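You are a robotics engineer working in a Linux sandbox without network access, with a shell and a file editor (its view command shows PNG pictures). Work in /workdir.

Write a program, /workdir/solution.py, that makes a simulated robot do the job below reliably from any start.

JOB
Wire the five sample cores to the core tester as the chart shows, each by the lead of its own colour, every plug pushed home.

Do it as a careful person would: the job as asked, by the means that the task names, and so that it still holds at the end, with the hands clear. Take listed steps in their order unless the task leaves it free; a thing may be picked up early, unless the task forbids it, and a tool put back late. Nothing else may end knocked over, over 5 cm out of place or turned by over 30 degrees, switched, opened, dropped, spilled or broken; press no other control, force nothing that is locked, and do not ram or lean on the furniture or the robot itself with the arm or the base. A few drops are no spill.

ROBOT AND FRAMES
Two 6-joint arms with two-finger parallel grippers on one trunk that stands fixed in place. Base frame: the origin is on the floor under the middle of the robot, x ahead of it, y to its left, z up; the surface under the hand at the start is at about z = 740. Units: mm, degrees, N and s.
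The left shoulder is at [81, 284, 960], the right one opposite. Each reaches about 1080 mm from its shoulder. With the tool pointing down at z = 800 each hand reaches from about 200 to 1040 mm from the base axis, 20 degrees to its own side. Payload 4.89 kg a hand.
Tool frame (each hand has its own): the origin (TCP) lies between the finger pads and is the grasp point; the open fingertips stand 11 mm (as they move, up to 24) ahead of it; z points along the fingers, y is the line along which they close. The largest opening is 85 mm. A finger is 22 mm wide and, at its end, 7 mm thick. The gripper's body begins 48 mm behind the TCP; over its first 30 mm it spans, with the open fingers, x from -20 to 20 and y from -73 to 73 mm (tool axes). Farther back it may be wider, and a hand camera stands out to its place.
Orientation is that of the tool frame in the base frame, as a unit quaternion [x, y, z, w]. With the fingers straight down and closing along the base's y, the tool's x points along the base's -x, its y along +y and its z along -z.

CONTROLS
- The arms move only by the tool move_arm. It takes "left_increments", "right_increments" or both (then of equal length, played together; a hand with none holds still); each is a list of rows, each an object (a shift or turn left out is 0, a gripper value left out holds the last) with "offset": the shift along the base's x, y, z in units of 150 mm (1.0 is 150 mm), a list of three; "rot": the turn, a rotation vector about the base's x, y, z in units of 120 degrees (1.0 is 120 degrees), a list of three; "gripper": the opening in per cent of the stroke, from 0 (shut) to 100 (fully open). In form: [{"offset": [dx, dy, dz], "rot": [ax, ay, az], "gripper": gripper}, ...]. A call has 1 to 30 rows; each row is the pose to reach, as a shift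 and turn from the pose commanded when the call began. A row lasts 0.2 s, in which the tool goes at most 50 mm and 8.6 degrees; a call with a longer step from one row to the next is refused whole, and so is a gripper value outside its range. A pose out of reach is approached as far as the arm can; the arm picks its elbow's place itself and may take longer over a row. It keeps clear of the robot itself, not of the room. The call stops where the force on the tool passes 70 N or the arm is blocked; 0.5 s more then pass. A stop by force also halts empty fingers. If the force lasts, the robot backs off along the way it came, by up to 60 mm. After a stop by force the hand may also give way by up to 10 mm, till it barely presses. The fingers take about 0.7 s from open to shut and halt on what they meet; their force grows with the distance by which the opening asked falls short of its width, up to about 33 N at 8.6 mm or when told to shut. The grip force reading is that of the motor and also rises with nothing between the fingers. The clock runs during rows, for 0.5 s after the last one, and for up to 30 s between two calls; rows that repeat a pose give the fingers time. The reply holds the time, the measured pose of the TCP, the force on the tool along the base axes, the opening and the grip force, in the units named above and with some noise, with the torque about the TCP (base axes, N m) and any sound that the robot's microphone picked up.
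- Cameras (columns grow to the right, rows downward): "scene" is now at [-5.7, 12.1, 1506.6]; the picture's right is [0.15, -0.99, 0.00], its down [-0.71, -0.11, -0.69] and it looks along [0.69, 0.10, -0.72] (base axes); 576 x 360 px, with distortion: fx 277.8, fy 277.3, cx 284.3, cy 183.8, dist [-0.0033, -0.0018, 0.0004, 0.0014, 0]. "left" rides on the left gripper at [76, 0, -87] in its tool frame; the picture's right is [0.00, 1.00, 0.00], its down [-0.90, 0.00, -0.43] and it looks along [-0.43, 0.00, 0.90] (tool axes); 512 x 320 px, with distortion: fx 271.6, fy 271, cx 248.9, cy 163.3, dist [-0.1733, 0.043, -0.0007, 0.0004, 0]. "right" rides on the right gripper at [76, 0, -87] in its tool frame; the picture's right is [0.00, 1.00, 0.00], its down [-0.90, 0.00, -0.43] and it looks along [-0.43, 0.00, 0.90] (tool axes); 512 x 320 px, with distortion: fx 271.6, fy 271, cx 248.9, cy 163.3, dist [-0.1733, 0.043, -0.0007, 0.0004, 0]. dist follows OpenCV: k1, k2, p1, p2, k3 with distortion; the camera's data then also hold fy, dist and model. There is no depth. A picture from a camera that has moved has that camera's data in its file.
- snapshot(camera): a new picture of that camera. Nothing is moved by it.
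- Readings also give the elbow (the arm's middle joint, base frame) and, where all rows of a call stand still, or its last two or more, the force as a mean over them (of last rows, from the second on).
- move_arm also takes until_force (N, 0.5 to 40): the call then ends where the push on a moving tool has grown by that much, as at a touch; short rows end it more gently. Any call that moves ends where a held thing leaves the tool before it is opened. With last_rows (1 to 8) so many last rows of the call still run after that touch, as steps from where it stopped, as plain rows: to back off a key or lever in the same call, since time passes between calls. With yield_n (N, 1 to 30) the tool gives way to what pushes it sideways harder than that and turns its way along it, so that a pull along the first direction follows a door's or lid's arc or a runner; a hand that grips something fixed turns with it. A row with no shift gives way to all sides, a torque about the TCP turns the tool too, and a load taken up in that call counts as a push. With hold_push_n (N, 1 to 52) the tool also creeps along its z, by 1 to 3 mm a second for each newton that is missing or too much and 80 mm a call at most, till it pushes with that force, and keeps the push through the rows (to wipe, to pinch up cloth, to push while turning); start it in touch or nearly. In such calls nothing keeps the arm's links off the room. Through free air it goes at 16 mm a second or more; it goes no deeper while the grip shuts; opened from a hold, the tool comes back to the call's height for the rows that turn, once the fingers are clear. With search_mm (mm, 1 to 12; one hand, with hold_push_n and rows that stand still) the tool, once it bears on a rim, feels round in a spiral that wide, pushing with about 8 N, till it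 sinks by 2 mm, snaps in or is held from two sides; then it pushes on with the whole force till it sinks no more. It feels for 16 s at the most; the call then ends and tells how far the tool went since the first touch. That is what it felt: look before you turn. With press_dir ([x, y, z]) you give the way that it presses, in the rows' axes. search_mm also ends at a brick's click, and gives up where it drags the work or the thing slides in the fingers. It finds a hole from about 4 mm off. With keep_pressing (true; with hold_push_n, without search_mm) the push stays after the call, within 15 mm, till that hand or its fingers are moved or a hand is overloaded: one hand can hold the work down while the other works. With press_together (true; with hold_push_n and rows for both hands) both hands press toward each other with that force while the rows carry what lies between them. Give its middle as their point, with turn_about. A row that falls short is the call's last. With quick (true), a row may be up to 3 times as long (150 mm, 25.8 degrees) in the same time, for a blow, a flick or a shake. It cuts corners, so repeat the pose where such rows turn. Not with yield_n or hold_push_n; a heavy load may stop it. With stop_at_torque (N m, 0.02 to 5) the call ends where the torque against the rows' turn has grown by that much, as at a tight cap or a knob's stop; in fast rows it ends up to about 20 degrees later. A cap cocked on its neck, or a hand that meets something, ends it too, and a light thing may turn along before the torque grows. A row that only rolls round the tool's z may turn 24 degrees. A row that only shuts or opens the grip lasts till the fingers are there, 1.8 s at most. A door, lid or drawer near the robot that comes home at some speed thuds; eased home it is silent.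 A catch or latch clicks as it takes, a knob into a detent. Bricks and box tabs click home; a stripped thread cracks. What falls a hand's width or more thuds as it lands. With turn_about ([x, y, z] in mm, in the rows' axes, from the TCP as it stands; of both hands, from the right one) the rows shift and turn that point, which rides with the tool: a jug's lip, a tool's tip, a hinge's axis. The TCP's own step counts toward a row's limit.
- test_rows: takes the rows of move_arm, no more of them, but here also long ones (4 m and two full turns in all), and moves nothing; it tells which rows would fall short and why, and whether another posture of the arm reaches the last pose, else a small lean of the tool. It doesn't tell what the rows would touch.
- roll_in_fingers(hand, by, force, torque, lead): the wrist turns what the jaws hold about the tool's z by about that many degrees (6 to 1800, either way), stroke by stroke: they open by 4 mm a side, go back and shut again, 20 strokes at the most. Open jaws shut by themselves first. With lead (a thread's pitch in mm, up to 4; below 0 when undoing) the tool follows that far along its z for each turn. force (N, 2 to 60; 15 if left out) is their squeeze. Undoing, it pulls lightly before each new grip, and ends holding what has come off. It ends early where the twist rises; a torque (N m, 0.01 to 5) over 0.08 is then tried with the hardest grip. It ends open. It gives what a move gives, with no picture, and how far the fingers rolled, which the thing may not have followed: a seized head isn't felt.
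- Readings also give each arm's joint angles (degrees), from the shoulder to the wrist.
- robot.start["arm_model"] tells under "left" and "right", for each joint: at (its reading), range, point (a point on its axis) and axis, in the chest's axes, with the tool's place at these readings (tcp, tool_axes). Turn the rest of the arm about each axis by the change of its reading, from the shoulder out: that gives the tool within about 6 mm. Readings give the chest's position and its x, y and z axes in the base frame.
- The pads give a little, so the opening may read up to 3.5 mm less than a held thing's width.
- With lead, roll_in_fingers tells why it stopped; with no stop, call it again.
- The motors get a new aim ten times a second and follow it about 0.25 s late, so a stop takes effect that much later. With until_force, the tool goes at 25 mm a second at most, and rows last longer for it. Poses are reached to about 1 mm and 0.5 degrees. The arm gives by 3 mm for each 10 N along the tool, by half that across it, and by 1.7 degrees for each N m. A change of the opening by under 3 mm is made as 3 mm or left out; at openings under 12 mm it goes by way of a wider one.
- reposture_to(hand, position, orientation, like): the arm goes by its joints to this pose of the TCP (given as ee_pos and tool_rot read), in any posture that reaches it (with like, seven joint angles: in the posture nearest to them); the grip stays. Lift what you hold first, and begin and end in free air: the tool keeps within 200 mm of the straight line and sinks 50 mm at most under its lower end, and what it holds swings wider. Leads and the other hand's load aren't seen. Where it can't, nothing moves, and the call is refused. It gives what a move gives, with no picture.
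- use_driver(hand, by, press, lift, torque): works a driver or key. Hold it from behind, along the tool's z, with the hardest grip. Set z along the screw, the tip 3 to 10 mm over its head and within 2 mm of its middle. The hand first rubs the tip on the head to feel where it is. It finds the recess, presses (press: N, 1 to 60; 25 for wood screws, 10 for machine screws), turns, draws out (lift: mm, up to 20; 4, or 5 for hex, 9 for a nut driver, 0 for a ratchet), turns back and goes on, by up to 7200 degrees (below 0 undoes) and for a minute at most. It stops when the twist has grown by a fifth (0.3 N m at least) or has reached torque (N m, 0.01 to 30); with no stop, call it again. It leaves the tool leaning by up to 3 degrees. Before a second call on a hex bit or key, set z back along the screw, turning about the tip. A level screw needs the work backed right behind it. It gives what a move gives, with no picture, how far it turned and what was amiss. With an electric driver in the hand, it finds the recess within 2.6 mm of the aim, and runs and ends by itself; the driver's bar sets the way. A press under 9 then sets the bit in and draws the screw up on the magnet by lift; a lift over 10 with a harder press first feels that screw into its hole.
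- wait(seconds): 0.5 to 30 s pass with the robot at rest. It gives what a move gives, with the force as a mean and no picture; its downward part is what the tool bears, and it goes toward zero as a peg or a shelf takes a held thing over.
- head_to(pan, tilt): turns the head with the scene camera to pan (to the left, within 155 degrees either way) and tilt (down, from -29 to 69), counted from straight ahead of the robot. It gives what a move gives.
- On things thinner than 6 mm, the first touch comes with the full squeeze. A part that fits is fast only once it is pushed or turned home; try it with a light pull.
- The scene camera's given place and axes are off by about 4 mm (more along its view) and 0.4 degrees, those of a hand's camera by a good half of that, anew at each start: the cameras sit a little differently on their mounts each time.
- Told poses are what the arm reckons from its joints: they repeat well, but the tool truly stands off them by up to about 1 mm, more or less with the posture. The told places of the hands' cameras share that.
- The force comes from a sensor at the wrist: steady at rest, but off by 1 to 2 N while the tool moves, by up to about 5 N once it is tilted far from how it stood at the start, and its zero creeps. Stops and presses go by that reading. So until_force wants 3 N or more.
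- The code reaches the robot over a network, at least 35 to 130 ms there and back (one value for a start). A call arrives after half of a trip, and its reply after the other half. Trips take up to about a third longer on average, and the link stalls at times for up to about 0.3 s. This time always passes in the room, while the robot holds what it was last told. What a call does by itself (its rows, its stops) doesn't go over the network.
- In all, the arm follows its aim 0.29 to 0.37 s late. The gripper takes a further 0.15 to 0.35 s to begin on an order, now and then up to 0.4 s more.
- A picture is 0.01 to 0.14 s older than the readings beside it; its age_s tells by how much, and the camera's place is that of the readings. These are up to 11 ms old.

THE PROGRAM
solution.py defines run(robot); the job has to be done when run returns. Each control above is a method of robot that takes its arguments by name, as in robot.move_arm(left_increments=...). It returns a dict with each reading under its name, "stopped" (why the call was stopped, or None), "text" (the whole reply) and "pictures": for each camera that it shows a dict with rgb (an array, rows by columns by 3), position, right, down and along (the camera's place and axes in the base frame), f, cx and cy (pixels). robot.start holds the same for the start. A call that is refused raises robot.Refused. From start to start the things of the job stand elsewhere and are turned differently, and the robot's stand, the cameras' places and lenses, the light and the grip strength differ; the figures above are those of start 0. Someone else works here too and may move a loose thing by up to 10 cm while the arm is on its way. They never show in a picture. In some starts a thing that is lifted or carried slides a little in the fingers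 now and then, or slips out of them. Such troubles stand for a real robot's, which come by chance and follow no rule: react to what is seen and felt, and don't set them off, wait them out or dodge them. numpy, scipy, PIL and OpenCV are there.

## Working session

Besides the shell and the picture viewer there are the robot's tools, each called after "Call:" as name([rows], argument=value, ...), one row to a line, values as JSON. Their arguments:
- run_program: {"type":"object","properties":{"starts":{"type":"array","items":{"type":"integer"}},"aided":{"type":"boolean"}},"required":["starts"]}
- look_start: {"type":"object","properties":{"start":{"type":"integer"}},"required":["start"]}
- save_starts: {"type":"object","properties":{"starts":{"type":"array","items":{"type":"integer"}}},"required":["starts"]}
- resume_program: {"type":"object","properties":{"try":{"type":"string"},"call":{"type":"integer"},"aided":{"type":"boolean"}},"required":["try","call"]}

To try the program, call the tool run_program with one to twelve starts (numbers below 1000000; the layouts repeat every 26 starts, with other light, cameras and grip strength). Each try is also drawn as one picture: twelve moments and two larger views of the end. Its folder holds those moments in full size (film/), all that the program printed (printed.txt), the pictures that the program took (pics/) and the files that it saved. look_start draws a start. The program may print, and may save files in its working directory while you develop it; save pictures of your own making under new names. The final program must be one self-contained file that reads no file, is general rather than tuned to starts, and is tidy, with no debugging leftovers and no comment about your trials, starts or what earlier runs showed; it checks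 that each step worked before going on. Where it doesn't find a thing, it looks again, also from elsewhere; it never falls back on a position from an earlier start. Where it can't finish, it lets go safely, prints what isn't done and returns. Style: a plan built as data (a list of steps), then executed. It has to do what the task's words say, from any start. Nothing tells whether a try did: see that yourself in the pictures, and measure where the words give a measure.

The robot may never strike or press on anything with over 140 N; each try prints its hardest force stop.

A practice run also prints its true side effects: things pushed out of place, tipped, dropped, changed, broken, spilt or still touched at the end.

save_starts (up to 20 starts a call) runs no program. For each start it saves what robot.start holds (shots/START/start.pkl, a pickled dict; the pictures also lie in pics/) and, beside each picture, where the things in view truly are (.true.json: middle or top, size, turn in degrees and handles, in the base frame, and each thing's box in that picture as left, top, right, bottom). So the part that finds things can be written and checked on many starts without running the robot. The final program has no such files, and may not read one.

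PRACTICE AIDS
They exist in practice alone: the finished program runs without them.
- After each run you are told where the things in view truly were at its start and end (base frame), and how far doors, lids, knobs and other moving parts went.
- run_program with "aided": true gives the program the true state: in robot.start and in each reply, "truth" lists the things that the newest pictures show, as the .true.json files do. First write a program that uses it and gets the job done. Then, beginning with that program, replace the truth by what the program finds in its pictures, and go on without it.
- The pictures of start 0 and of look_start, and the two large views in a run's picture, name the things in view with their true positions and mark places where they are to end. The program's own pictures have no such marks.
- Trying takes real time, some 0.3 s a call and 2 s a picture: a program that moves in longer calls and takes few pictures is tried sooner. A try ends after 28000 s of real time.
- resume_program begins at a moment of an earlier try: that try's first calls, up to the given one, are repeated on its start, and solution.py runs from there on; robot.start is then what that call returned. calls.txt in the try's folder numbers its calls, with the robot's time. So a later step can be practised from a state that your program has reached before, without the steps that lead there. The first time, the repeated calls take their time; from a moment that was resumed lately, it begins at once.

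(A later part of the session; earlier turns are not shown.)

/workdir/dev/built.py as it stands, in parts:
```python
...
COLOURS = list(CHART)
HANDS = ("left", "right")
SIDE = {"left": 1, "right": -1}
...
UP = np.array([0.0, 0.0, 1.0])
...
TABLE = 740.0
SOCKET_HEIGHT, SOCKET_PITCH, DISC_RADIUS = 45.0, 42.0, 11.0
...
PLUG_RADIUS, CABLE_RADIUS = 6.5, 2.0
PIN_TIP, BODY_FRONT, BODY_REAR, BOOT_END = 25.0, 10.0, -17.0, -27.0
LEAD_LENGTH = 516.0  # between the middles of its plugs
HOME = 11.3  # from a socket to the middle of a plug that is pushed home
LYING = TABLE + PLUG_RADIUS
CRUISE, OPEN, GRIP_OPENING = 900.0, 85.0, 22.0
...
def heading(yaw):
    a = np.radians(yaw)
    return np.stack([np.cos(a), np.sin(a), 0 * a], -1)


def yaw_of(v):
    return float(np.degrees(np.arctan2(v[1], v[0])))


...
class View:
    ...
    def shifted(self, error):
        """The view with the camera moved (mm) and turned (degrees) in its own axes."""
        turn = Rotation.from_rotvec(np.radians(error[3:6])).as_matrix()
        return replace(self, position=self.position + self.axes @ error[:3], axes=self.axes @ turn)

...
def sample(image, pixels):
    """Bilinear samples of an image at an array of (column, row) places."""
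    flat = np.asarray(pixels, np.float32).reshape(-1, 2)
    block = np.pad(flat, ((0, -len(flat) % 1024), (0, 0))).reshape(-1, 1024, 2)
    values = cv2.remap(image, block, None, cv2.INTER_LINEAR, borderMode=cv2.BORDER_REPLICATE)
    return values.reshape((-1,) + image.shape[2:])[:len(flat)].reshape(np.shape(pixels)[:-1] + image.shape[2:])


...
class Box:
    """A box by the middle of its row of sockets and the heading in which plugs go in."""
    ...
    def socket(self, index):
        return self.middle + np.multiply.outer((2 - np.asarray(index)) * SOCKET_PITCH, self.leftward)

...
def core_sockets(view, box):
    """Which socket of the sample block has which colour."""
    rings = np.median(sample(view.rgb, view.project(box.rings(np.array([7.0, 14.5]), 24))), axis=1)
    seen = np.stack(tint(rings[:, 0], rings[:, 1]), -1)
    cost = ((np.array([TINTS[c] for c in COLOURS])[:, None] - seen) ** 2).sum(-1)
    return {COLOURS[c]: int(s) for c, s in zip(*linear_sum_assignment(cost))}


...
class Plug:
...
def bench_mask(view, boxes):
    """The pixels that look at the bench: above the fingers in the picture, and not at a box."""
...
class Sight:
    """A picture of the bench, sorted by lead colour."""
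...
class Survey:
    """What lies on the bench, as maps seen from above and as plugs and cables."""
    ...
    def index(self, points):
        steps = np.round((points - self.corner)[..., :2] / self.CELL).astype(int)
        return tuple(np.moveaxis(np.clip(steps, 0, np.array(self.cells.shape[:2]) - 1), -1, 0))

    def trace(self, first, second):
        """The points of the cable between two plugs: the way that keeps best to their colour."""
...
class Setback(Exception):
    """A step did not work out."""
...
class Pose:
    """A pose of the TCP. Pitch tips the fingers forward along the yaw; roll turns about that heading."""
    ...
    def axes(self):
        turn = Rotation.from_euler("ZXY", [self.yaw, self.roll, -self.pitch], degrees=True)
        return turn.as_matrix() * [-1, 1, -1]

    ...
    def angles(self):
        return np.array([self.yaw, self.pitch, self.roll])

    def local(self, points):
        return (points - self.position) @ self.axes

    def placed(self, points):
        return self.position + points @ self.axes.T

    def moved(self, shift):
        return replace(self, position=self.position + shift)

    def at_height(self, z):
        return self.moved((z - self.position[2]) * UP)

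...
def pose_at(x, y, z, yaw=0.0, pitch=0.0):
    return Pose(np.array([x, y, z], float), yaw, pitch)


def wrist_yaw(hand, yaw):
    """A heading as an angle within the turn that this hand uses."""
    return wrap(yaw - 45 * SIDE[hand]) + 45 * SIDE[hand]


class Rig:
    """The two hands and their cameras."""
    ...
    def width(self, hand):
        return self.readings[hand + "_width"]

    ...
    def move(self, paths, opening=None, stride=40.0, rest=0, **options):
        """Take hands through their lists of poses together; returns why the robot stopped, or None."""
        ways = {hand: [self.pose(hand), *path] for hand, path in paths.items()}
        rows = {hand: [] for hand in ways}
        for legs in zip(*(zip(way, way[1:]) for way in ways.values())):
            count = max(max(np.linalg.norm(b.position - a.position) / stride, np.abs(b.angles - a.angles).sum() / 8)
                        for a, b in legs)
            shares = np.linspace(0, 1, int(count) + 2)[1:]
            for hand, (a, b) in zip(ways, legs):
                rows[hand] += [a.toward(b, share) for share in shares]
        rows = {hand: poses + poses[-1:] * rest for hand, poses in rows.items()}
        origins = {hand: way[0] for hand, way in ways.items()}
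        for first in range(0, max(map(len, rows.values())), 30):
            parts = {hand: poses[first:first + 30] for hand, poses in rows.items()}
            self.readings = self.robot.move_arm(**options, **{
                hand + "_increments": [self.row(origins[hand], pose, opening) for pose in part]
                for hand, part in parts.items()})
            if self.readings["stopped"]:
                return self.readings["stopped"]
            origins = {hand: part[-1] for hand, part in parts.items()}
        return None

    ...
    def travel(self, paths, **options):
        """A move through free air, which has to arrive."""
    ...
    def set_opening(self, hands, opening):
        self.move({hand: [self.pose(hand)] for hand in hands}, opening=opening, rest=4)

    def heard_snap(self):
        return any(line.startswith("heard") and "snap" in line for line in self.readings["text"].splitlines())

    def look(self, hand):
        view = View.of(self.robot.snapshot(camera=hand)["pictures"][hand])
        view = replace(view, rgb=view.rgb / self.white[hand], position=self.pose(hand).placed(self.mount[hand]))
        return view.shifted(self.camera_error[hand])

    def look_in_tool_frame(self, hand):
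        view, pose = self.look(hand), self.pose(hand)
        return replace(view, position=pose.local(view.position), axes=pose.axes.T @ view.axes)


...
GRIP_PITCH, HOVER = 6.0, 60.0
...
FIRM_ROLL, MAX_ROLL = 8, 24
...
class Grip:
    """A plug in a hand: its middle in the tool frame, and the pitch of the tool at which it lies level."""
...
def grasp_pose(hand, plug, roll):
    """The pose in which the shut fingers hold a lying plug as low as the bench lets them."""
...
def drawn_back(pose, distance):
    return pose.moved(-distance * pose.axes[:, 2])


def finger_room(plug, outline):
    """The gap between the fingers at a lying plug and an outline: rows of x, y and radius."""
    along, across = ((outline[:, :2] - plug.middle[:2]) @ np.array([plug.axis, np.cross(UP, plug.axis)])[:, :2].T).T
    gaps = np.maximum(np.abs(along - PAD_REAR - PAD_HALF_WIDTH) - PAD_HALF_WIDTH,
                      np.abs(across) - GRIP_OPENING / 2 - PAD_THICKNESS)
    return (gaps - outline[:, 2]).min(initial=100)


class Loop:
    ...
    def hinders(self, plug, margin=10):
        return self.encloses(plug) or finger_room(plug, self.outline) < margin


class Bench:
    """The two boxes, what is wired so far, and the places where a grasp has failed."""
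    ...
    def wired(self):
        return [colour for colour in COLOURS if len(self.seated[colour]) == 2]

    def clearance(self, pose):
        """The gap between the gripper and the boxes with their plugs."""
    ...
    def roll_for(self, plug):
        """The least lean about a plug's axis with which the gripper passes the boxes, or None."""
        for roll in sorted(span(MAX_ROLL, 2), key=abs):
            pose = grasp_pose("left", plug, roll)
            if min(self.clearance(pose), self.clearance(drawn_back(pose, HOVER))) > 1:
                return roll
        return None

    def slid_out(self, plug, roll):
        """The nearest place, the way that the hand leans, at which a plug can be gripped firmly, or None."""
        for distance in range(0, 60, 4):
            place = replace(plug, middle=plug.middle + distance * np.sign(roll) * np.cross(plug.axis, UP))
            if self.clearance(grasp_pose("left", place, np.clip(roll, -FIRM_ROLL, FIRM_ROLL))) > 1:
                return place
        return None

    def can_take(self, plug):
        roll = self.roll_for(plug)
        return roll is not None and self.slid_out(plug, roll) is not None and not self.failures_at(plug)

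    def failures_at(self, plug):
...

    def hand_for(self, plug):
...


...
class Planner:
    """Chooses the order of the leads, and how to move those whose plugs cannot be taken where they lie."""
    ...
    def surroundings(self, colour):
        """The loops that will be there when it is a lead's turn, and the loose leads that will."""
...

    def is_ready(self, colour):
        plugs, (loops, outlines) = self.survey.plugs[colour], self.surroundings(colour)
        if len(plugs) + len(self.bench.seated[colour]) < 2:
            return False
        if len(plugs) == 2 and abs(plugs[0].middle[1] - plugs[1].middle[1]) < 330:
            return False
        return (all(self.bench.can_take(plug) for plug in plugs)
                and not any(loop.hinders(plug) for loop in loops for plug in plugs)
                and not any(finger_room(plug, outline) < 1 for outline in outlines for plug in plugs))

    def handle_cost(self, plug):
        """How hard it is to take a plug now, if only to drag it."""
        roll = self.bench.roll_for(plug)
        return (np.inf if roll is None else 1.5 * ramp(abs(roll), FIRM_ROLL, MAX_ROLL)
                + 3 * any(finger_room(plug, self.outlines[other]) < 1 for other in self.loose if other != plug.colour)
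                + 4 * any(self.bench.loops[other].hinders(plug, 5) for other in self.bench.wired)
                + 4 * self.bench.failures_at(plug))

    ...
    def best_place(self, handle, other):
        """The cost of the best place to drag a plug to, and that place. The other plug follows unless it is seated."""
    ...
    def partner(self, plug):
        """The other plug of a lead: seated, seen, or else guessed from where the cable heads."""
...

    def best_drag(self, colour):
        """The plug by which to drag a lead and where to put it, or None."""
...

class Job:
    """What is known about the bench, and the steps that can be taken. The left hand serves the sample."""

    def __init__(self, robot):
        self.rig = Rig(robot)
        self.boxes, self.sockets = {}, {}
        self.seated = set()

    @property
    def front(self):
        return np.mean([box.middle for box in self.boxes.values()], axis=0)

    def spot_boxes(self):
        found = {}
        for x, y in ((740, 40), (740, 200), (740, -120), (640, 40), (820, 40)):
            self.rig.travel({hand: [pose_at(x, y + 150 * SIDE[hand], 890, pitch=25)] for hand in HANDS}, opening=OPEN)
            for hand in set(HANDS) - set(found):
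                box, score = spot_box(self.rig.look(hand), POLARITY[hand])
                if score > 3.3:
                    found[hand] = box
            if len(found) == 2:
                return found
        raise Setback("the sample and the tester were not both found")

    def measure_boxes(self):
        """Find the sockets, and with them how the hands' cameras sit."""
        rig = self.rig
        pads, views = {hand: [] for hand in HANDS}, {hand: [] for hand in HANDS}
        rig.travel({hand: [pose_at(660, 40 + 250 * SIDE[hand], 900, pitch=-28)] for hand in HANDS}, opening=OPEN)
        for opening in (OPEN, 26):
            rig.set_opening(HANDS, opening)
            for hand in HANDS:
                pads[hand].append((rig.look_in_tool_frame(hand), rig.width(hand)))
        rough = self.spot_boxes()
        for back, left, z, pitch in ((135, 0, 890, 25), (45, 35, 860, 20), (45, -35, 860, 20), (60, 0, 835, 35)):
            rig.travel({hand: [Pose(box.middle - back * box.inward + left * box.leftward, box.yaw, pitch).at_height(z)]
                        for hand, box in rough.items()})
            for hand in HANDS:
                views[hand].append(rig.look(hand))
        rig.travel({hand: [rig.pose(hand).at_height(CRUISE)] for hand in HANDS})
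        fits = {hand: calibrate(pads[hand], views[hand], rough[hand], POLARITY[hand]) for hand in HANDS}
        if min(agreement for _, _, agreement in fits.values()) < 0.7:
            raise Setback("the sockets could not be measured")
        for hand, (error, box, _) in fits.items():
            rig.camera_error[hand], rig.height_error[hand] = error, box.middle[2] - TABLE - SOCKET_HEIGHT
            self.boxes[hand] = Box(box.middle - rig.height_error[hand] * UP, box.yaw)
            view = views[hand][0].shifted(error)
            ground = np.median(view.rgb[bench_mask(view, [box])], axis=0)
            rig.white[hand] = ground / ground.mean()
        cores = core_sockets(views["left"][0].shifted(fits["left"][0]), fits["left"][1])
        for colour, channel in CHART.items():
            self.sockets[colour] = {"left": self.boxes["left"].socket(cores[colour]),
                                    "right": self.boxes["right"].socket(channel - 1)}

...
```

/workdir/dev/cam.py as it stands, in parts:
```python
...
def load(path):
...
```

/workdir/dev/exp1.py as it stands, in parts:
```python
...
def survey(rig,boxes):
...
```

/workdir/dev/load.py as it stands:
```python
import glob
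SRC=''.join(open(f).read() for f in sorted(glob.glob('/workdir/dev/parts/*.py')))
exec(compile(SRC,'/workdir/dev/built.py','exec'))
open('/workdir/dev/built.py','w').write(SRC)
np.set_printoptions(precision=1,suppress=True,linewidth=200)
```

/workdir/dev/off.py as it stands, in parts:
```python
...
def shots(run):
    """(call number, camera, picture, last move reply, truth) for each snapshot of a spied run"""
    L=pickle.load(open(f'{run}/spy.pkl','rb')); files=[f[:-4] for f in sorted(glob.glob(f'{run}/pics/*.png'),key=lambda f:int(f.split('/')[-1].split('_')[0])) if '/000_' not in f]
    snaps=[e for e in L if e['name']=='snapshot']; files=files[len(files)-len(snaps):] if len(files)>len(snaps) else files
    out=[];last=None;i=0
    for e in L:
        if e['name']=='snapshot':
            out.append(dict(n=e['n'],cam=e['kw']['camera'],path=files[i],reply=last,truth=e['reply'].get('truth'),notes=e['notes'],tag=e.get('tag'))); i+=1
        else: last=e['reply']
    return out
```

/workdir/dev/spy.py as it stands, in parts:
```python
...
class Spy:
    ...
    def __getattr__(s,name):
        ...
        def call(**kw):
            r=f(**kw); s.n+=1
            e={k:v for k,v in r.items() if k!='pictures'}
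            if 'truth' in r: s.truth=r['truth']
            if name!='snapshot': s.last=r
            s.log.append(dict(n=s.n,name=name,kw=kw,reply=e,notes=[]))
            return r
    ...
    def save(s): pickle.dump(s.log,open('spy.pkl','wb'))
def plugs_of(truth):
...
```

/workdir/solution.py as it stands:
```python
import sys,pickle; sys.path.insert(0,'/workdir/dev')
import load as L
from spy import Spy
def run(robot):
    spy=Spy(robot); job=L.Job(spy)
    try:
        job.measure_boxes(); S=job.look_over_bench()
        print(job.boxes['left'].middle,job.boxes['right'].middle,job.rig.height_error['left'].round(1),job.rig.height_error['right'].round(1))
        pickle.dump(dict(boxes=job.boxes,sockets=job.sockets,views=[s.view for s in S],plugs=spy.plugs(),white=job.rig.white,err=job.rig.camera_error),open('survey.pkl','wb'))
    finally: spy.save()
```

```bash
cd /workdir; python - <<'E'
p='/workdir/dev/parts/5_job.py'; s=open(p).read()
a=s.index("class Job:"); b=s.index("    def spot_boxes")
s=s[:a]+'''class Job:
    """What is known about the bench, and the steps that can be taken. The left hand serves the sample."""

    def __init__(self, robot):
        self.rig = Rig(robot)
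        self.bench = self.survey = None
        self.held = {}
        self.drags = {colour: 0 for colour in COLOURS}
        self.survey_is_fresh = self.inspected = False

    # ---- looking

'''+s[b:]
a=s.index("        for hand, (error, box, _) in fits.items():")
s=s[:a]+'''        boxes = {}
        for hand, (error, box, _) in fits.items():
            rig.camera_error[hand], rig.height_error[hand] = error, box.middle[2] - TABLE - SOCKET_HEIGHT
            boxes[hand] = Box(box.middle - rig.height_error[hand] * UP, box.yaw)
            view = views[hand][0].shifted(error)
            ground = np.median(view.rgb[bench_mask(view, [box])], axis=0)
            rig.white[hand] = ground / ground.mean()
        self.bench = Bench(boxes, core_sockets(views["left"][0].shifted(fits["left"][0]), fits["left"][1]))

    def sight(self, hand):
        return Sight(self.rig.look(hand), self.bench.boxes.values())

    def survey_bench(self):
        """Find the loose leads; where a plug is missing, look again from elsewhere."""
        rig, bench, sights = self.rig, self.bench, []
        loose_ends = {colour: 2 - len(bench.seated[colour]) for colour in COLOURS}
        for spots in (((-22, 230), (-177, 230)), ((-177, 430), (-22, 430), (-22, 110), (-177, 110))):
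            for ahead, aside in spots:
                rig.travel({hand: [rig.pose(hand).at_height(950),
                                   Pose(bench.front + [ahead, aside * SIDE[hand], 0], pitch=-8).at_height(950)]
                            for hand in HANDS}, opening=GRIP_OPENING)
                sights += [self.sight(hand) for hand in HANDS]
            self.survey = Survey(sights, bench.front, loose_ends)
            if all(len(self.survey.plugs[colour]) == loose_ends[colour] for colour in COLOURS):
                break
        self.survey_is_fresh = True

    def confirm(self, planned):
        """Check that the loose plugs still lie where they did when the plan was made."""
        if not self.survey_is_fresh:
            self.survey_bench()
        for colour in set(COLOURS) - set(self.bench.wired):
            for plug in planned.plugs[colour]:
                if not any(np.linalg.norm(plug.middle - seen.middle) < 7 for seen in self.survey.plugs[colour]):
                    raise Setback(f"the {colour} lead has moved")

    # ---- taking plugs

    def hover_over(self, plugs):
        """Bring the hands over their plugs and find these exactly."""
        rig, bench = self.rig, self.bench
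        paths = {}
        for hand in HANDS:
            aside = Pose(bench.front + [-250, 520 * SIDE[hand], 0]).at_height(CRUISE + 80)
            pose = self.hover_pose(hand, plugs[hand]) if hand in plugs else aside
            paths[hand] = [pose.at_height(max(CRUISE + 20, pose.position[2])), pose]
        self.survey_is_fresh = False
        rig.travel(paths, opening=GRIP_OPENING)
        found = {}
        for hand, plug in plugs.items():
            near = [seen for seen in self.sight(hand).plugs(plug.colour)
                    if np.linalg.norm(seen.middle - plug.middle) < 12 and seen.axis @ plug.axis > 0.95]
            if not near or bench.roll_for(near[0]) is None:
                bench.failed.append(plug)
                raise Setback(f"the {plug.colour} plug is not where it was seen")
            found[hand] = near[0]
        return found

    def hover_pose(self, hand, plug):
        pose = drawn_back(grasp_pose(hand, plug, self.bench.roll_for(plug)), HOVER)
        return next((ahead for ahead in (pose.moved(step * plug.axis) for step in (22, 14))
                     if self.bench.clearance(ahead) > 0), pose)

    def close_on(self, hand, plug, roll, raised, tolerance):
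        """Reach down over a plug and shut the fingers on it, that much higher than the bench allows."""
        rig = self.rig
        pose = grasp_pose(hand, plug, roll).moved(raised * UP)
        spread = (GRIP_OPENING / 2 - PLUG_RADIUS) * np.sin(np.radians(abs(roll)))
        rig.move({hand: [pose.moved(spread * UP)]}, until_force=4)
        short = max(rig.pose(hand).position[2] - pose.position[2] - spread, 0)
        if short > tolerance:
            self.bench.failed.append(plug)
            raise Setback(f"something is in the way at the {plug.colour} plug")
        rig.move({hand: [pose.moved(short * UP)]}, opening=0, rest=3)
        if not self.has_plug(hand):
            self.bench.failed.append(plug)
            raise Setback(f"the fingers shut to {rig.width(hand):.0f} mm, not on the {plug.colour} plug alone")

    def has_plug(self, hand):
        return 11 < self.rig.width(hand) < 14.3

    def pick_up(self, plugs, firmly):
        """Take plugs off the bench. One that lies close to a box is first slid out, if it is to be held firmly."""
        rig, bench = self.rig, self.bench
        plugs = self.hover_over(plugs)
        rolls = {hand: bench.roll_for(plug) for hand, plug in plugs.items()}
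        rig.travel({hand: [drawn_back(grasp_pose(hand, plug, rolls[hand]), HOVER - 5)] for hand, plug in plugs.items()})
        grips = {}
        for hand, plug in plugs.items():
            crowded = not firmly and abs(rolls[hand]) < 6 and self.survey.crowds(plug)
            self.close_on(hand, plug, rolls[hand], 3.6 * crowded, 2.0 if firmly or crowded else 4.0)
            if firmly and abs(rolls[hand]) > FIRM_ROLL:
                plug = self.slide_out(hand, plug, rolls[hand])
            grips[hand] = Grip(plug.colour, rig.pose(hand).local(plug.middle))
        self.held, self.taken = grips, plugs

    def slide_out(self, hand, plug, roll):
        """Slide a plug that is held by its upper half away from the box, and grip it anew."""
        rig, place = self.rig, self.bench.slid_out(plug, roll)
        if place is None:
            raise Setback(f"there is no room at the {plug.colour} plug")
        rig.travel({hand: [rig.pose(hand).moved(place.middle - plug.middle + UP)]}, stride=8)
        rig.set_opening([hand], GRIP_OPENING)
        roll = np.clip(roll, -FIRM_ROLL, FIRM_ROLL)
        rig.travel({hand: [grasp_pose(hand, place, roll).moved(1.5 * UP)]})
        self.close_on(hand, place, roll, 0, 2.0)
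        return place

    # ---- moving plugs

    def middle_of(self, hand):
        return self.rig.pose(hand).placed(self.held[hand].middle)

    def convey(self, paths, **options):
        """Move hands with their plugs, which have to stay in the fingers."""
        self.rig.travel(paths, **options)
        self.check_held()

    def check_held(self):
        for hand, grip in self.held.items():
            if not self.has_plug(hand):
                raise Setback(f"the {grip.colour} plug slipped out of the {hand} hand")

    def lift(self, height):
        """Raise the plugs, giving the cable a little slack."""
        poses = {hand: self.rig.pose(hand) for hand in self.held}
        self.convey({hand: [drawn_back(pose, height).moved(-4 * heading(pose.yaw))] for hand, pose in poses.items()},
                    stride=15)

    def drag_to(self, place):
        """Move the one plug in hand to a place on the bench; its lead follows."""
        (hand, grip), = self.held.items()
        self.drags[grip.colour] += 1
        self.lift(25)
        above = grip.pose(place.middle + 25 * UP, wrist_yaw(hand, yaw_of(place.axis)), self.bench.roll_for(place) or 0)
        self.convey({hand: [above]}, until_force=8)

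    def put_down(self):
        for hand in self.held:
            pose = self.rig.pose(hand)
            self.rig.move({hand: [pose.moved((LYING + 0.5 - self.middle_of(hand)[2]) * UP)]}, until_force=4)
        self.let_go()

    def let_go(self):
        """Open the fingers and take the hands up and away."""
        rig = self.rig
        low = [hand for hand in HANDS if hand in self.held or rig.pose(hand).position[2] < CRUISE - 20]
        self.held = {}
        if low:
            rig.set_opening(low, GRIP_OPENING)
            backs = {hand: drawn_back(rig.pose(hand), HOVER) for hand in low}
            rig.move({hand: [pose, pose.at_height(max(CRUISE, pose.position[2]))] for hand, pose in backs.items()}, stride=25)

    def draw_clear(self):
        """Lift a lead by both plugs, stretch it along the boxes and draw it out from under the wired ones."""
        bench = self.bench
        self.lift(40)
        middles = np.array([self.middle_of(hand) for hand in HANDS])
        centre = middles.mean(0) * [1, 1, 0] + (LYING + 55) * UP
        centre[0] = min(centre[0], bench.front[0] - 90)
        apex = min([bench.loops[colour].apex for colour in bench.wired], default=np.inf)
        stations = [centre]
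        if middles[:, 0].max() > apex - 20:
            stations.append(np.array([max(min(centre[0], apex - 60), bench.front[0] - 285), *centre[1:]]))
        self.convey({hand: [grip.pose(station + [0, SIDE[hand] * (LEAD_LENGTH / 2 - 9), 0], 90 * SIDE[hand])
                            for station in stations] for hand, grip in self.held.items()},
                    **({"until_force": 7} if len(stations) > 1 else {"stride": 20}))

    def before_socket(self, hand, back, up=0.0, left=0.0, dip=0.0):
        """The pose in which the middle of the plug in a hand is so far from its socket."""
        grip, box = self.held[hand], self.bench.boxes[hand]
        middle = self.bench.sockets[grip.colour][hand] - back * box.inward + up * UP + left * box.leftward
        return grip.pose(middle, box.yaw, dip=dip)

    def carry_to_sockets(self):
        rig = self.rig
        if len(self.held) == 2:
            self.draw_clear()
            self.convey({hand: [rig.pose(hand).moved(40 * UP), self.before_socket(hand, 220, 125),
                                self.before_socket(hand, 70, 50, dip=18)] for hand in HANDS}, stride=25)
        else:
            self.lift(40)
            self.convey({hand: [rig.pose(hand).moved(45 * UP), self.before_socket(hand, 60, 45, dip=18)]
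                         for hand in self.held}, until_force=10)
        for hand in self.held:
            self.measure_grip(hand)
        self.convey({hand: [self.before_socket(hand, PIN_TIP + 9, 25), self.before_socket(hand, PIN_TIP + 9)]
                     for hand in self.held}, stride=12)

    def measure_grip(self, hand):
        self.rig.look_in_tool_frame(hand)

    # ---- plugging in

    def feel_for_socket(self, hand):
        """Enter the pin into its socket; where it meets the panel instead, try a little beside that."""
        rig, inward = self.rig, self.bench.boxes[hand].inward
        for up, left in PROBES:
            if (up, left) != PROBES[0]:
                start = self.before_socket(hand, PIN_TIP + 6, up, left)
                back = rig.pose(hand).moved((start.position - rig.pose(hand).position) @ inward * inward)
                self.convey({hand: [back, start]})
            rig.move({hand: [self.before_socket(hand, PIN_TIP - 8.5, up, left)]}, stride=1.4, until_force=12)
            self.check_held()
            if self.depth(hand) > 5.5:
                return
        raise Setback(f"the {self.held[hand].colour} plug did not find its socket")

    def depth(self, hand):
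        """How far the pin is in its socket."""
        way = self.middle_of(hand) - self.bench.sockets[self.held[hand].colour][hand]
        return way @ self.bench.boxes[hand].inward + PIN_TIP

    def push_home(self, hand):
        rig, colour = self.rig, self.held[hand].colour
        snapped = rig.heard_snap()
        for force in (26, 36):
            rig.move({hand: [rig.pose(hand)]}, hold_push_n=force, press_dir=self.bench.boxes[hand].inward.tolist(), rest=8)
            snapped = snapped or rig.heard_snap()
            if snapped:
                break
        if not snapped and self.depth(hand) < PIN_TIP - HOME - 2:
            raise Setback(f"the {colour} plug did not go home")
        self.bench.seated[colour].add(hand)
        del self.held[hand]

    def inspect(self):
        rig = self.rig
        rig.travel({hand: [rig.pose(hand).at_height(CRUISE + 10), Pose(box.middle + 20 * box.inward, box.yaw, -8).at_height(CRUISE + 10)]
                    for hand, box in self.bench.boxes.items()}, opening=GRIP_OPENING)
        for hand in HANDS:
            rig.look(hand)
        self.inspected = True

    def park(self):
        rig = self.rig
        poses = {hand: rig.pose(hand) for hand in HANDS}
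        rig.move({hand: [pose.at_height(1000), pose_at(620, 40 + 330 * SIDE[hand], 1020)] for hand, pose in poses.items()})

    def recover(self):
        """After a setback: lay down whatever is still in hand and bring the hands up."""
        rig, bench = self.rig, self.bench
        holding = [hand for hand in self.held if self.has_plug(hand)]
        self.held = {hand: self.held[hand] for hand in holding}
        idle = [hand for hand in HANDS if hand not in holding and rig.pose(hand).position[2] < CRUISE - 20]
        if holding and idle:
            rig.set_opening(idle, GRIP_OPENING)
            rig.move({hand: [drawn_back(rig.pose(hand), 130)] for hand in idle}, stride=25)
        if holding:
            places, colour = {hand: self.taken[hand] for hand in holding}, self.held[holding[0]].colour
            if bench.seated[colour]:
                planner = Planner(bench, self.survey)
                handle = Plug(colour, self.middle_of(holding[0]), heading(rig.pose(holding[0]).yaw))
                places = {holding[0]: planner.best_place(handle, planner.partner(handle))[1]}
            paths = {}
            for hand, place in places.items():
                pose, roll = rig.pose(hand), bench.roll_for(place) or 0
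                above = self.held[hand].pose(place.middle + 25 * UP, wrist_yaw(hand, yaw_of(place.axis)), roll)
                back = pose.moved(-25 * heading(pose.yaw))
                paths[hand] = [back, back.at_height(max(back.position[2], 850)), above.at_height(850), above]
            rig.move(paths, stride=15)
            self.put_down()
        self.let_go()


# ---------------------------------------------------------------- the plan

PROBES = [(0, 0), (2.8, 0), (-2.8, 0), (0, 2.5), (0, -2.5), (5.6, 0), (-5.6, 0)]
MAX_PLANS, MAX_DRAGS = 40, 3
Step = namedtuple("Step", "action arguments", defaults=[()])


def wiring_steps(job, colour):
    plugs = sorted(job.survey.plugs[colour], key=lambda plug: -plug.middle[1])
    hands = [hand for hand in HANDS if hand not in job.bench.seated[colour]]
    return [Step(job.confirm, (job.survey,)),
            Step(job.pick_up, (dict(zip(hands, plugs)), True)),
            Step(job.carry_to_sockets),
            *[Step(action, (hand,)) for hand in hands for action in (job.feel_for_socket, job.push_home)],
            Step(job.let_go)]


def make_plan(job):
    """The steps that can be planned from what is known now; none when there is nothing more to do."""
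    if job.bench is None:
        return [Step(job.measure_boxes), Step(job.survey_bench)]
    if len(job.bench.wired) == len(COLOURS):
        return [] if job.inspected else [Step(job.inspect)]
    if not job.survey_is_fresh:
        return [Step(job.survey_bench)]
    planner = Planner(job.bench, job.survey)
    for colour in planner.order:
        drag = not planner.is_ready(colour) and job.drags[colour] < MAX_DRAGS and planner.best_drag(colour)
        if drag:
            plug, place = drag
            return [Step(job.pick_up, ({job.bench.hand_for(plug): plug}, False)), Step(job.drag_to, (place,)),
                    Step(job.put_down), Step(job.survey_bench)]
    return [step for colour in planner.order if planner.is_possible(colour) for step in wiring_steps(job, colour)]


def run(robot):
    job = Job(robot)
    for _ in range(MAX_PLANS):
        plan = make_plan(job)
        if not plan:
            break
        try:
            for step in plan:
                step.action(*step.arguments)
        except (Setback, robot.Refused) as setback:
            print(f"{step.action.__name__}: {setback}")
            job.recover()
    job.park()
    missing = [colour for colour in COLOURS if job.bench is None or colour not in job.bench.wired]
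    print(f"Not wired: {', '.join(missing)}." if missing else "All five cores are wired.")
'''
open(p,'w').write(s)
p='/workdir/dev/parts/4_plan.py'; s=open(p).read()
a=s.index("    def is_ready"); b=s.index("    def handle_cost")
s=s[:a]+'''    def is_possible(self, colour):
        """Whether the hands can get at all the loose plugs of a lead at once."""
        plugs = self.survey.plugs[colour]
        return (len(plugs) + len(self.bench.seated[colour]) == 2 and all(self.bench.can_take(plug) for plug in plugs)
                and all(abs(a.middle[1] - b.middle[1]) > 330 for a, b in combinations(plugs, 2)))

    def is_ready(self, colour):
        """Whether nothing will be in the way of a lead's plugs when it is its turn."""
        loops, outlines = self.surroundings(colour)
        return self.is_possible(colour) and not any(
            self.bench.failures_at(plug) or any(loop.hinders(plug) for loop in loops)
            or any(finger_room(plug, outline) < 1 for outline in outlines) for plug in self.survey.plugs[colour])

    def is_crowded(self, plug):
        return any(finger_room(plug, self.outlines[other]) < 1 for other in self.loose if other != plug.colour)

'''+s[b:]
s=s.replace("is not None and not self.failures_at(plug)","is not None and self.failures_at(plug) < 3")
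s=s.replace("+ 3 * any(finger_room(plug, self.outlines[other]) < 1 for other in self.loose if other != plug.colour)","+ (3 if abs(roll) < 6 else 8) * self.is_crowded(plug)")
open(p,'w').write(s)
p='/workdir/dev/parts/5_job.py'; s=open(p).read()
s=s.replace("self.survey.crowds(plug)","Planner(bench, self.survey).is_crowded(plug)").replace("        self.held = {}\n        self.drags","        self.held, self.taken = {}, {}\n        self.drags")
open(p,'w').write(s)
E
cat > dev/trial.py <<'E'
"""Practice wrapper: runs the built program through the spy and tags each call with the step that made it."""
import sys,pickle,traceback,time; sys.path.insert(0,'/workdir/dev')
import load as L, numpy as np, shutil
from spy import Spy
def run(robot):
    spy=Spy(robot); shutil.copy('/workdir/dev/built.py','built.py'); T=open('trace.txt','w'); spy.stack=[]; spy.extra=[]
    def wrapm(cls,name):
        f=getattr(cls,name)
        def g(self,*a,**k):
            spy.stack.append(name); spy.job=self
            if len(spy.stack)==1: print('#%d t=%.0f'%(spy.n,spy.last['time_s']),name,*[{h:(p.colour,p.middle[:2].round(),round(L.yaw_of(p.axis))) for h,p in x.items()} if isinstance(x,dict) else (x.middle[:2].round() if isinstance(x,L.Plug) else '' if isinstance(x,L.Survey) else x) for x in a],file=T,flush=True)
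            try: return f(self,*a,**k)
            except L.Setback as e:
                if len(spy.stack)==1: print('   SETBACK',e,file=T,flush=True)
                raise
            finally:
                spy.stack.pop()
                if name=='measure_boxes' and self.bench: pickle.dump(dict(boxes=self.bench.boxes,sockets=self.bench.sockets,err=self.rig.camera_error,white=self.rig.white,mount=self.rig.mount,height=self.rig.height_error),open('cal.pkl','wb'))
                if name=='survey_bench' and self.survey: print('   ',{c:[(p.middle[:2].round().astype(int).tolist(),round(p.score,2)) for p in P] for c,P in self.survey.plugs.items() if P},file=T,flush=True)
        g.__name__=name; setattr(cls,name,g)
    for name,f in list(vars(L.Job).items()):
        if callable(f) and not name.startswith('_') and name not in('has_plug','middle_of','before_socket','depth','check_held','hover_pose','sight','convey'): wrapm(L.Job,name)
    try: L.run(spy)
    finally: spy.save()
E
python - <<'E'
p='/workdir/dev/spy.py'; s=open(p).read()
s=s.replace("s.log.append(dict(n=s.n,name=name,kw=kw,reply=e,notes=[]))","job=s.__dict__.get('job'); s.log.append(dict(n=s.n,name=name,kw=kw,reply=e,notes=[],tag='/'.join(s.__dict__.get('stack',[])),held={h:(g.colour,g.middle,g.pitch) for h,g in job.held.items()} if job else {}))")
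open(p,'w').write(s)
E
echo "import sys; sys.path.insert(0,'/workdir/dev')
from trial import run" > solution.py; python -c "import solution"; python -m pyflakes dev/built.py 2>&1 | head
```

```text
python3.13: No module named pyflakes
```

Call:
run_program(starts=[21,2], aided=true)

```text
start 21: the program ran to its end; ended at 310 s after 191 calls; force stops 0; side effects: none; picture: runs/011_start21/film.png
truly, at the start (base frame, mm): grey test lead middle [624.0, 6.0, 742.0]; test plug middle [606.0, 263.0, 746.0], turned 59.0 degrees; test plug middle [641.0, -252.0, 746.0], turned 7.0 degrees; green test lead middle [649.0, 82.0, 743.0]; test plug middle [644.0, 340.0, 746.0], turned 1.0 degrees; test plug middle [651.0, -176.0, 746.0], turned -180.0 degrees; brown test lead middle [725.0, 2.0, 744.0]; test plug middle [801.0, 243.0, 750.0], turned -15.0 degrees; test plug middle [698.0, -254.0, 746.0], turned 175.0 degrees; blue test lead middle [746.0, 93.0, 743.0]; test plug middle [727.0, 351.0, 746.0], turned 3.0 degrees; test plug middle [762.0, -164.0, 746.0], turned -177.0 degrees; black test lead middle [829.0, 23.0, 743.0]; test plug middle [812.0, 280.0, 746.0], turned 4.0 degrees; test plug middle [846.0, -235.0, 746.0], turned -177.0 degrees
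truly, at the end (base frame, mm): grey test lead middle [734.0, 14.0, 760.0]; test plug middle [863.0, 111.0, 785.0], turned -85.0 degrees; test plug middle [863.0, -75.0, 785.0], turned -96.0 degrees; green test lead middle [762.0, 17.0, 770.0]; test plug middle [863.0, 195.0, 785.0], turned -65.0 degrees; test plug middle [863.0, -159.0, 785.0], turned 112.0 degrees; brown test lead middle [739.0, 128.0, 761.0]; test plug middle [863.0, 237.0, 785.0], turned 101.0 degrees; test plug middle [863.0, 9.0, 785.0], turned -88.0 degrees; blue test lead middle [779.0, 82.0, 776.0]; test plug middle [863.0, 279.0, 785.0], turned -88.0 degrees; test plug middle [863.0, -117.0, 785.0], turned 94.0 degrees; black test lead middle [734.0, 54.0, 759.0]; test plug middle [863.0, 153.0, 785.0], turned 87.0 degrees; test plug middle [863.0, -33.0, 785.0], turned 91.0 degrees; test chart middle [1116.0, 50.0, 873.0], turned -85.0 degrees
confirm: the brown lead has moved
inspect: the right hand fell short
inspect: the right hand fell short
inspect: the right hand fell short
inspect: the right hand fell short
inspect: the right hand fell short
inspect: the right hand fell short
inspect: the right hand fell short
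inspect: the right hand fell short
inspect: the right hand fell short
inspect: the right hand fell short
inspect: the right hand fell short
inspect: the right hand fell short
inspect: the right hand fell short
inspect: the right hand fell short
inspect: the right hand fell short
inspect: the right hand fell short
inspect: the right hand fell short
inspect: the right hand fell short
inspect: the right hand fell short
inspect: the right hand fell short
inspect: the right hand fell short
inspect: the right hand fell short
inspect: the right hand fell short
inspect: the right hand fell short
inspect: the right hand fell short
inspect: the right hand fell short
inspect: the right hand fell short
inspect: the right hand fell short
inspect: the right hand fell short
inspect: the right hand fell short
inspect: the right hand fell short
inspect: the right hand fell short
inspect: the right hand fell short
inspect: the right hand fell short
inspect: the right hand fell short
inspect: the right hand fell short
inspect: the right hand fell short
All five cores are wired.

start 2: the program ran to its end; ended at 402 s after 246 calls; force stops 0; side effects: none; picture: runs/011_start2/film.png
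truly, at the start (base frame, mm): grey test lead middle [631.0, 107.0, 742.0]; test plug middle [652.0, 364.0, 746.0], turned 118.0 degrees; test plug middle [609.0, -150.0, 746.0], turned -2.0 degrees; green test lead middle [672.0, 148.0, 743.0]; test plug middle [697.0, 404.0, 746.0], turned -5.0 degrees; test plug middle [645.0, -109.0, 746.0], turned 174.0 degrees; brown test lead middle [694.0, 76.0, 743.0]; test plug middle [725.0, 332.0, 746.0], turned -7.0 degrees; test plug middle [660.0, -180.0, 746.0], turned 172.0 degrees; blue test lead middle [852.0, 139.0, 742.0]; test plug middle [860.0, 396.0, 746.0], turned 121.0 degrees; test plug middle [844.0, -119.0, 746.0], turned 1.0 degrees; black test lead middle [767.0, 102.0, 743.0]; test plug middle [820.0, 355.0, 746.0], turned -12.0 degrees; test plug middle [712.0, -150.0, 746.0], turned 167.0 degrees
truly, at the end (base frame, mm): grey test lead middle [733.0, 65.0, 762.0]; test plug middle [863.0, 161.0, 785.0], turned -73.0 degrees; test plug middle [863.0, -25.0, 785.0], turned -107.0 degrees; green test lead middle [761.0, 66.0, 771.0]; test plug middle [863.0, 245.0, 785.0], turned -79.0 degrees; test plug middle [863.0, -109.0, 785.0], turned 103.0 degrees; brown test lead middle [737.0, 169.0, 761.0]; test plug middle [863.0, 287.0, 785.0], turned 89.0 degrees; test plug middle [863.0, 59.0, 785.0], turned 91.0 degrees; blue test lead middle [780.0, 131.0, 770.0]; test plug middle [863.0, 329.0, 785.0], turned 88.0 degrees; test plug middle [863.0, -67.0, 785.0], turned 91.0 degrees; black test lead middle [734.0, 103.0, 757.0]; test plug middle [863.0, 203.0, 785.0], turned -77.0 degrees; test plug middle [863.0, 17.0, 785.0], turned -96.0 degrees; test chart middle [1161.0, 176.0, 873.0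], turned -97.0 degrees
pick_up: stopped in row 4 (right hand): the held thing left the tool; the commanded pose is now the measured one
carry_to_sockets: the right hand fell short
confirm: the left hand fell short
survey_bench: the left hand fell short
survey_bench: the left hand fell short
inspect: the left hand fell short
inspect: the right hand fell short
inspect: the right hand fell short
inspect: the right hand fell short
inspect: the right hand fell short
inspect: the right hand fell short
inspect: the right hand fell short
inspect: the right hand fell short
inspect: the right hand fell short
inspect: the right hand fell short
inspect: the right hand fell short
inspect: the right hand fell short
inspect: the right hand fell short
inspect: the right hand fell short
inspect: the right hand fell short
inspect: the right hand fell short
inspect: the right hand fell short
inspect: the right hand fell short
inspect: the right hand fell short
inspect: the right hand fell short
inspect: the right hand fell short
inspect: the right hand fell short
inspect: the right hand fell short
inspect: the right hand fell short
inspect: the right hand fell short
inspect: the right hand fell short
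inspect: the right hand fell short
inspect: the right hand fell short
inspect: the right hand fell short
inspect: the right hand fell short
All five cores are wired.
```

```bash
cd /workdir; cat > dev/show.py <<'E'
"""show.py RUN [from to]: one line for each call"""
import sys,pickle; sys.path.insert(0,'/workdir/dev')
from load import *; from spy import plugs_of
def pose_of(r,h):
    rig=Rig.__new__(Rig); rig.readings=r; rig.height_error={h:0}; return rig.pose(h)
def inhand(e,h):
    r=e['reply']; p=pose_of(r,h); c,m,pitch=e['held'][h]
    T=[t for t in plugs_of(r.get('truth')) if t[0]==c and np.linalg.norm(t[1]-p.position)<60]
    if not T: return None
    t=T[0]; d=(p.local(t[1])-m)@pose_at(0,0,0,pitch=pitch).axes.T
    return d,t[3],p
if __name__=='__main__':
    L=pickle.load(open(sys.argv[1]+'/spy.pkl','rb')); a,b=map(int,sys.argv[2:4]) if len(sys.argv)>2 else (0,9999)
    for e in L:
        if not a<=e['n']<=b: continue
        r=e['reply']
        if e['name']=='snapshot': print(e['n'],e['tag'],'snap',e['kw']['camera']); continue
        s=f"{e['n']} {e['tag'].split('/')[-1]}"
        for h in HANDS:
            if h+'_increments' in e['kw']:
                p=pose_of(r,h); s+=f" | {h[0]} {p.position} {p.angles.round().astype(int)} F{np.round(r[h+'_ft_force']).astype(int)} w{r[h+'_width']}"
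                if h in e['held'] and (q:=inhand(e,h)): s+=f" ih{q[0]} t{q[1]}"
        print(s.replace('  ',' '),(r['stopped'] or '')[:80],*[l for l in r['text'].splitlines() if l.startswith('heard')])
E
grep -v "inspect\|recover\|SETBACK the right hand fell" runs/011_start2/trace.txt | cut -c1-200 | head -90; grep -n "recover" runs/011_start2/trace.txt | head -5
```

```text
#0 t=0 measure_boxes
#23 t=18 survey_bench
    {'brown': [([658, -182], 0.97), ([725, 333], 0.97)], 'black': [([710, -151], 0.97), ([820, 356], 0.96)], 'grey': [([607, -152], 0.9), ([652, 366], 0.86)], 'blue': [([843, -122], 0.98), ([859, 398]
#29 t=24 confirm 
#29 t=24 pick_up {'left': ('black', array([820., 356.]), 77), 'right': ('black', array([ 710., -151.]), -103)} True
#42 t=47 carry_to_sockets
#48 t=56 feel_for_socket left
#49 t=60 push_home left
#50 t=62 feel_for_socket right
#51 t=65 push_home right
#52 t=68 let_go
#54 t=72 confirm 
    {'brown': [([658, -182], 0.96), ([724, 333], 0.96)], 'grey': [([652, 366], 0.88), ([607, -152], 0.87)], 'blue': [([843, -121], 0.98), ([859, 398], 0.95)], 'green': [([645, -109], 0.98), ([698, 404
#60 t=76 pick_up {'left': ('blue', array([859., 398.]), 88), 'right': ('blue', array([ 843., -122.]), -92)} True
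   SETBACK stopped in row 4 (right hand): the held thing left the tool; the commanded pose is now the measured one
#76 t=104 survey_bench
    {'brown': [([658, -182], 0.96), ([724, 333], 0.96)], 'grey': [([652, 366], 0.88), ([607, -152], 0.87)], 'blue': [([837, -120], 0.98), ([840, 399], 0.97)], 'green': [([645, -109], 0.99), ([698, 404
#82 t=111 confirm 
#82 t=111 pick_up {'left': ('blue', array([840., 399.]), 86), 'right': ('blue', array([ 837., -120.]), -92)} True
#100 t=139 carry_to_sockets
#106 t=157 feel_for_socket left
#107 t=160 push_home left
#108 t=163 feel_for_socket right
#109 t=166 push_home right
#110 t=169 let_go
#112 t=173 confirm 
    {'brown': [([725, 332], 0.96), ([659, -182], 0.96)], 'grey': [([652, 366], 0.89), ([607, -152], 0.89)], 'green': [([645, -109], 0.98), ([697, 404], 0.94)]}
#118 t=176 pick_up {'left': ('brown', array([724., 333.]), 83), 'right': ('brown', array([ 658., -182.]), -98)} True
#126 t=192 carry_to_sockets
#134 t=217 survey_bench
    {'brown': [([728, 333], 0.97), ([659, -182], 0.95)], 'grey': [([652, 366], 0.88), ([606, -152], 0.87)], 'green': [([644, -109], 0.97), ([698, 404], 0.94)]}
#140 t=223 confirm 
#140 t=223 pick_up {'left': ('brown', array([728., 333.]), 81), 'right': ('brown', array([ 659., -182.]), -98)} True
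#148 t=238 carry_to_sockets
#154 t=253 feel_for_socket left
#155 t=257 push_home left
#156 t=259 feel_for_socket right
#157 t=262 push_home right
#158 t=265 let_go
#160 t=268 confirm 
    {'brown': [([728, 333], 0.97), ([659, -182], 0.95)], 'grey': [([652, 366], 0.88), ([606, -152], 0.87)], 'green': [([644, -109], 0.97), ([698, 404], 0.94)]}
   SETBACK the left hand fell short
#161 t=269 survey_bench
   SETBACK the left hand fell short
    {'brown': [([728, 333], 0.97), ([659, -182], 0.95)], 'grey': [([652, 366], 0.88), ([606, -152], 0.87)], 'green': [([644, -109], 0.97), ([698, 404], 0.94)]}
#162 t=270 survey_bench
   SETBACK the left hand fell short
    {'brown': [([728, 333], 0.97), ([659, -182], 0.95)], 'grey': [([652, 366], 0.88), ([606, -152], 0.87)], 'green': [([644, -109], 0.97), ([698, 404], 0.94)]}
#163 t=271 survey_bench
    {'grey': [([607, -152], 0.86), ([652, 365], 0.85)], 'green': [([645, -109], 0.98), ([698, 404], 0.95)]}
#169 t=276 confirm 
#169 t=276 pick_up {'left': ('grey', array([652., 365.]), 85), 'right': ('grey', array([ 607., -152.]), -95)} True
#177 t=292 carry_to_sockets
#183 t=304 feel_for_socket left
#184 t=307 push_home left
#185 t=310 feel_for_socket right
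#186 t=313 push_home right
#187 t=315 let_go
#189 t=320 confirm 
    {'green': [([645, -109], 0.98), ([697, 404], 0.93)]}
#195 t=324 pick_up {'left': ('green', array([698., 404.]), 81), 'right': ('green', array([ 645., -109.]), -90)} True
#203 t=339 carry_to_sockets
#209 t=353 feel_for_socket left
#210 t=356 push_home left
#211 t=358 feel_for_socket right
#212 t=362 push_home right
#213 t=364 let_go
   SETBACK the left hand fell short
#245 t=401 park
16:#74 t=100 recover
32:#129 t=204 recover
46:#161 t=269 recover
50:#162 t=270 recover
54:#163 t=271 recover
```

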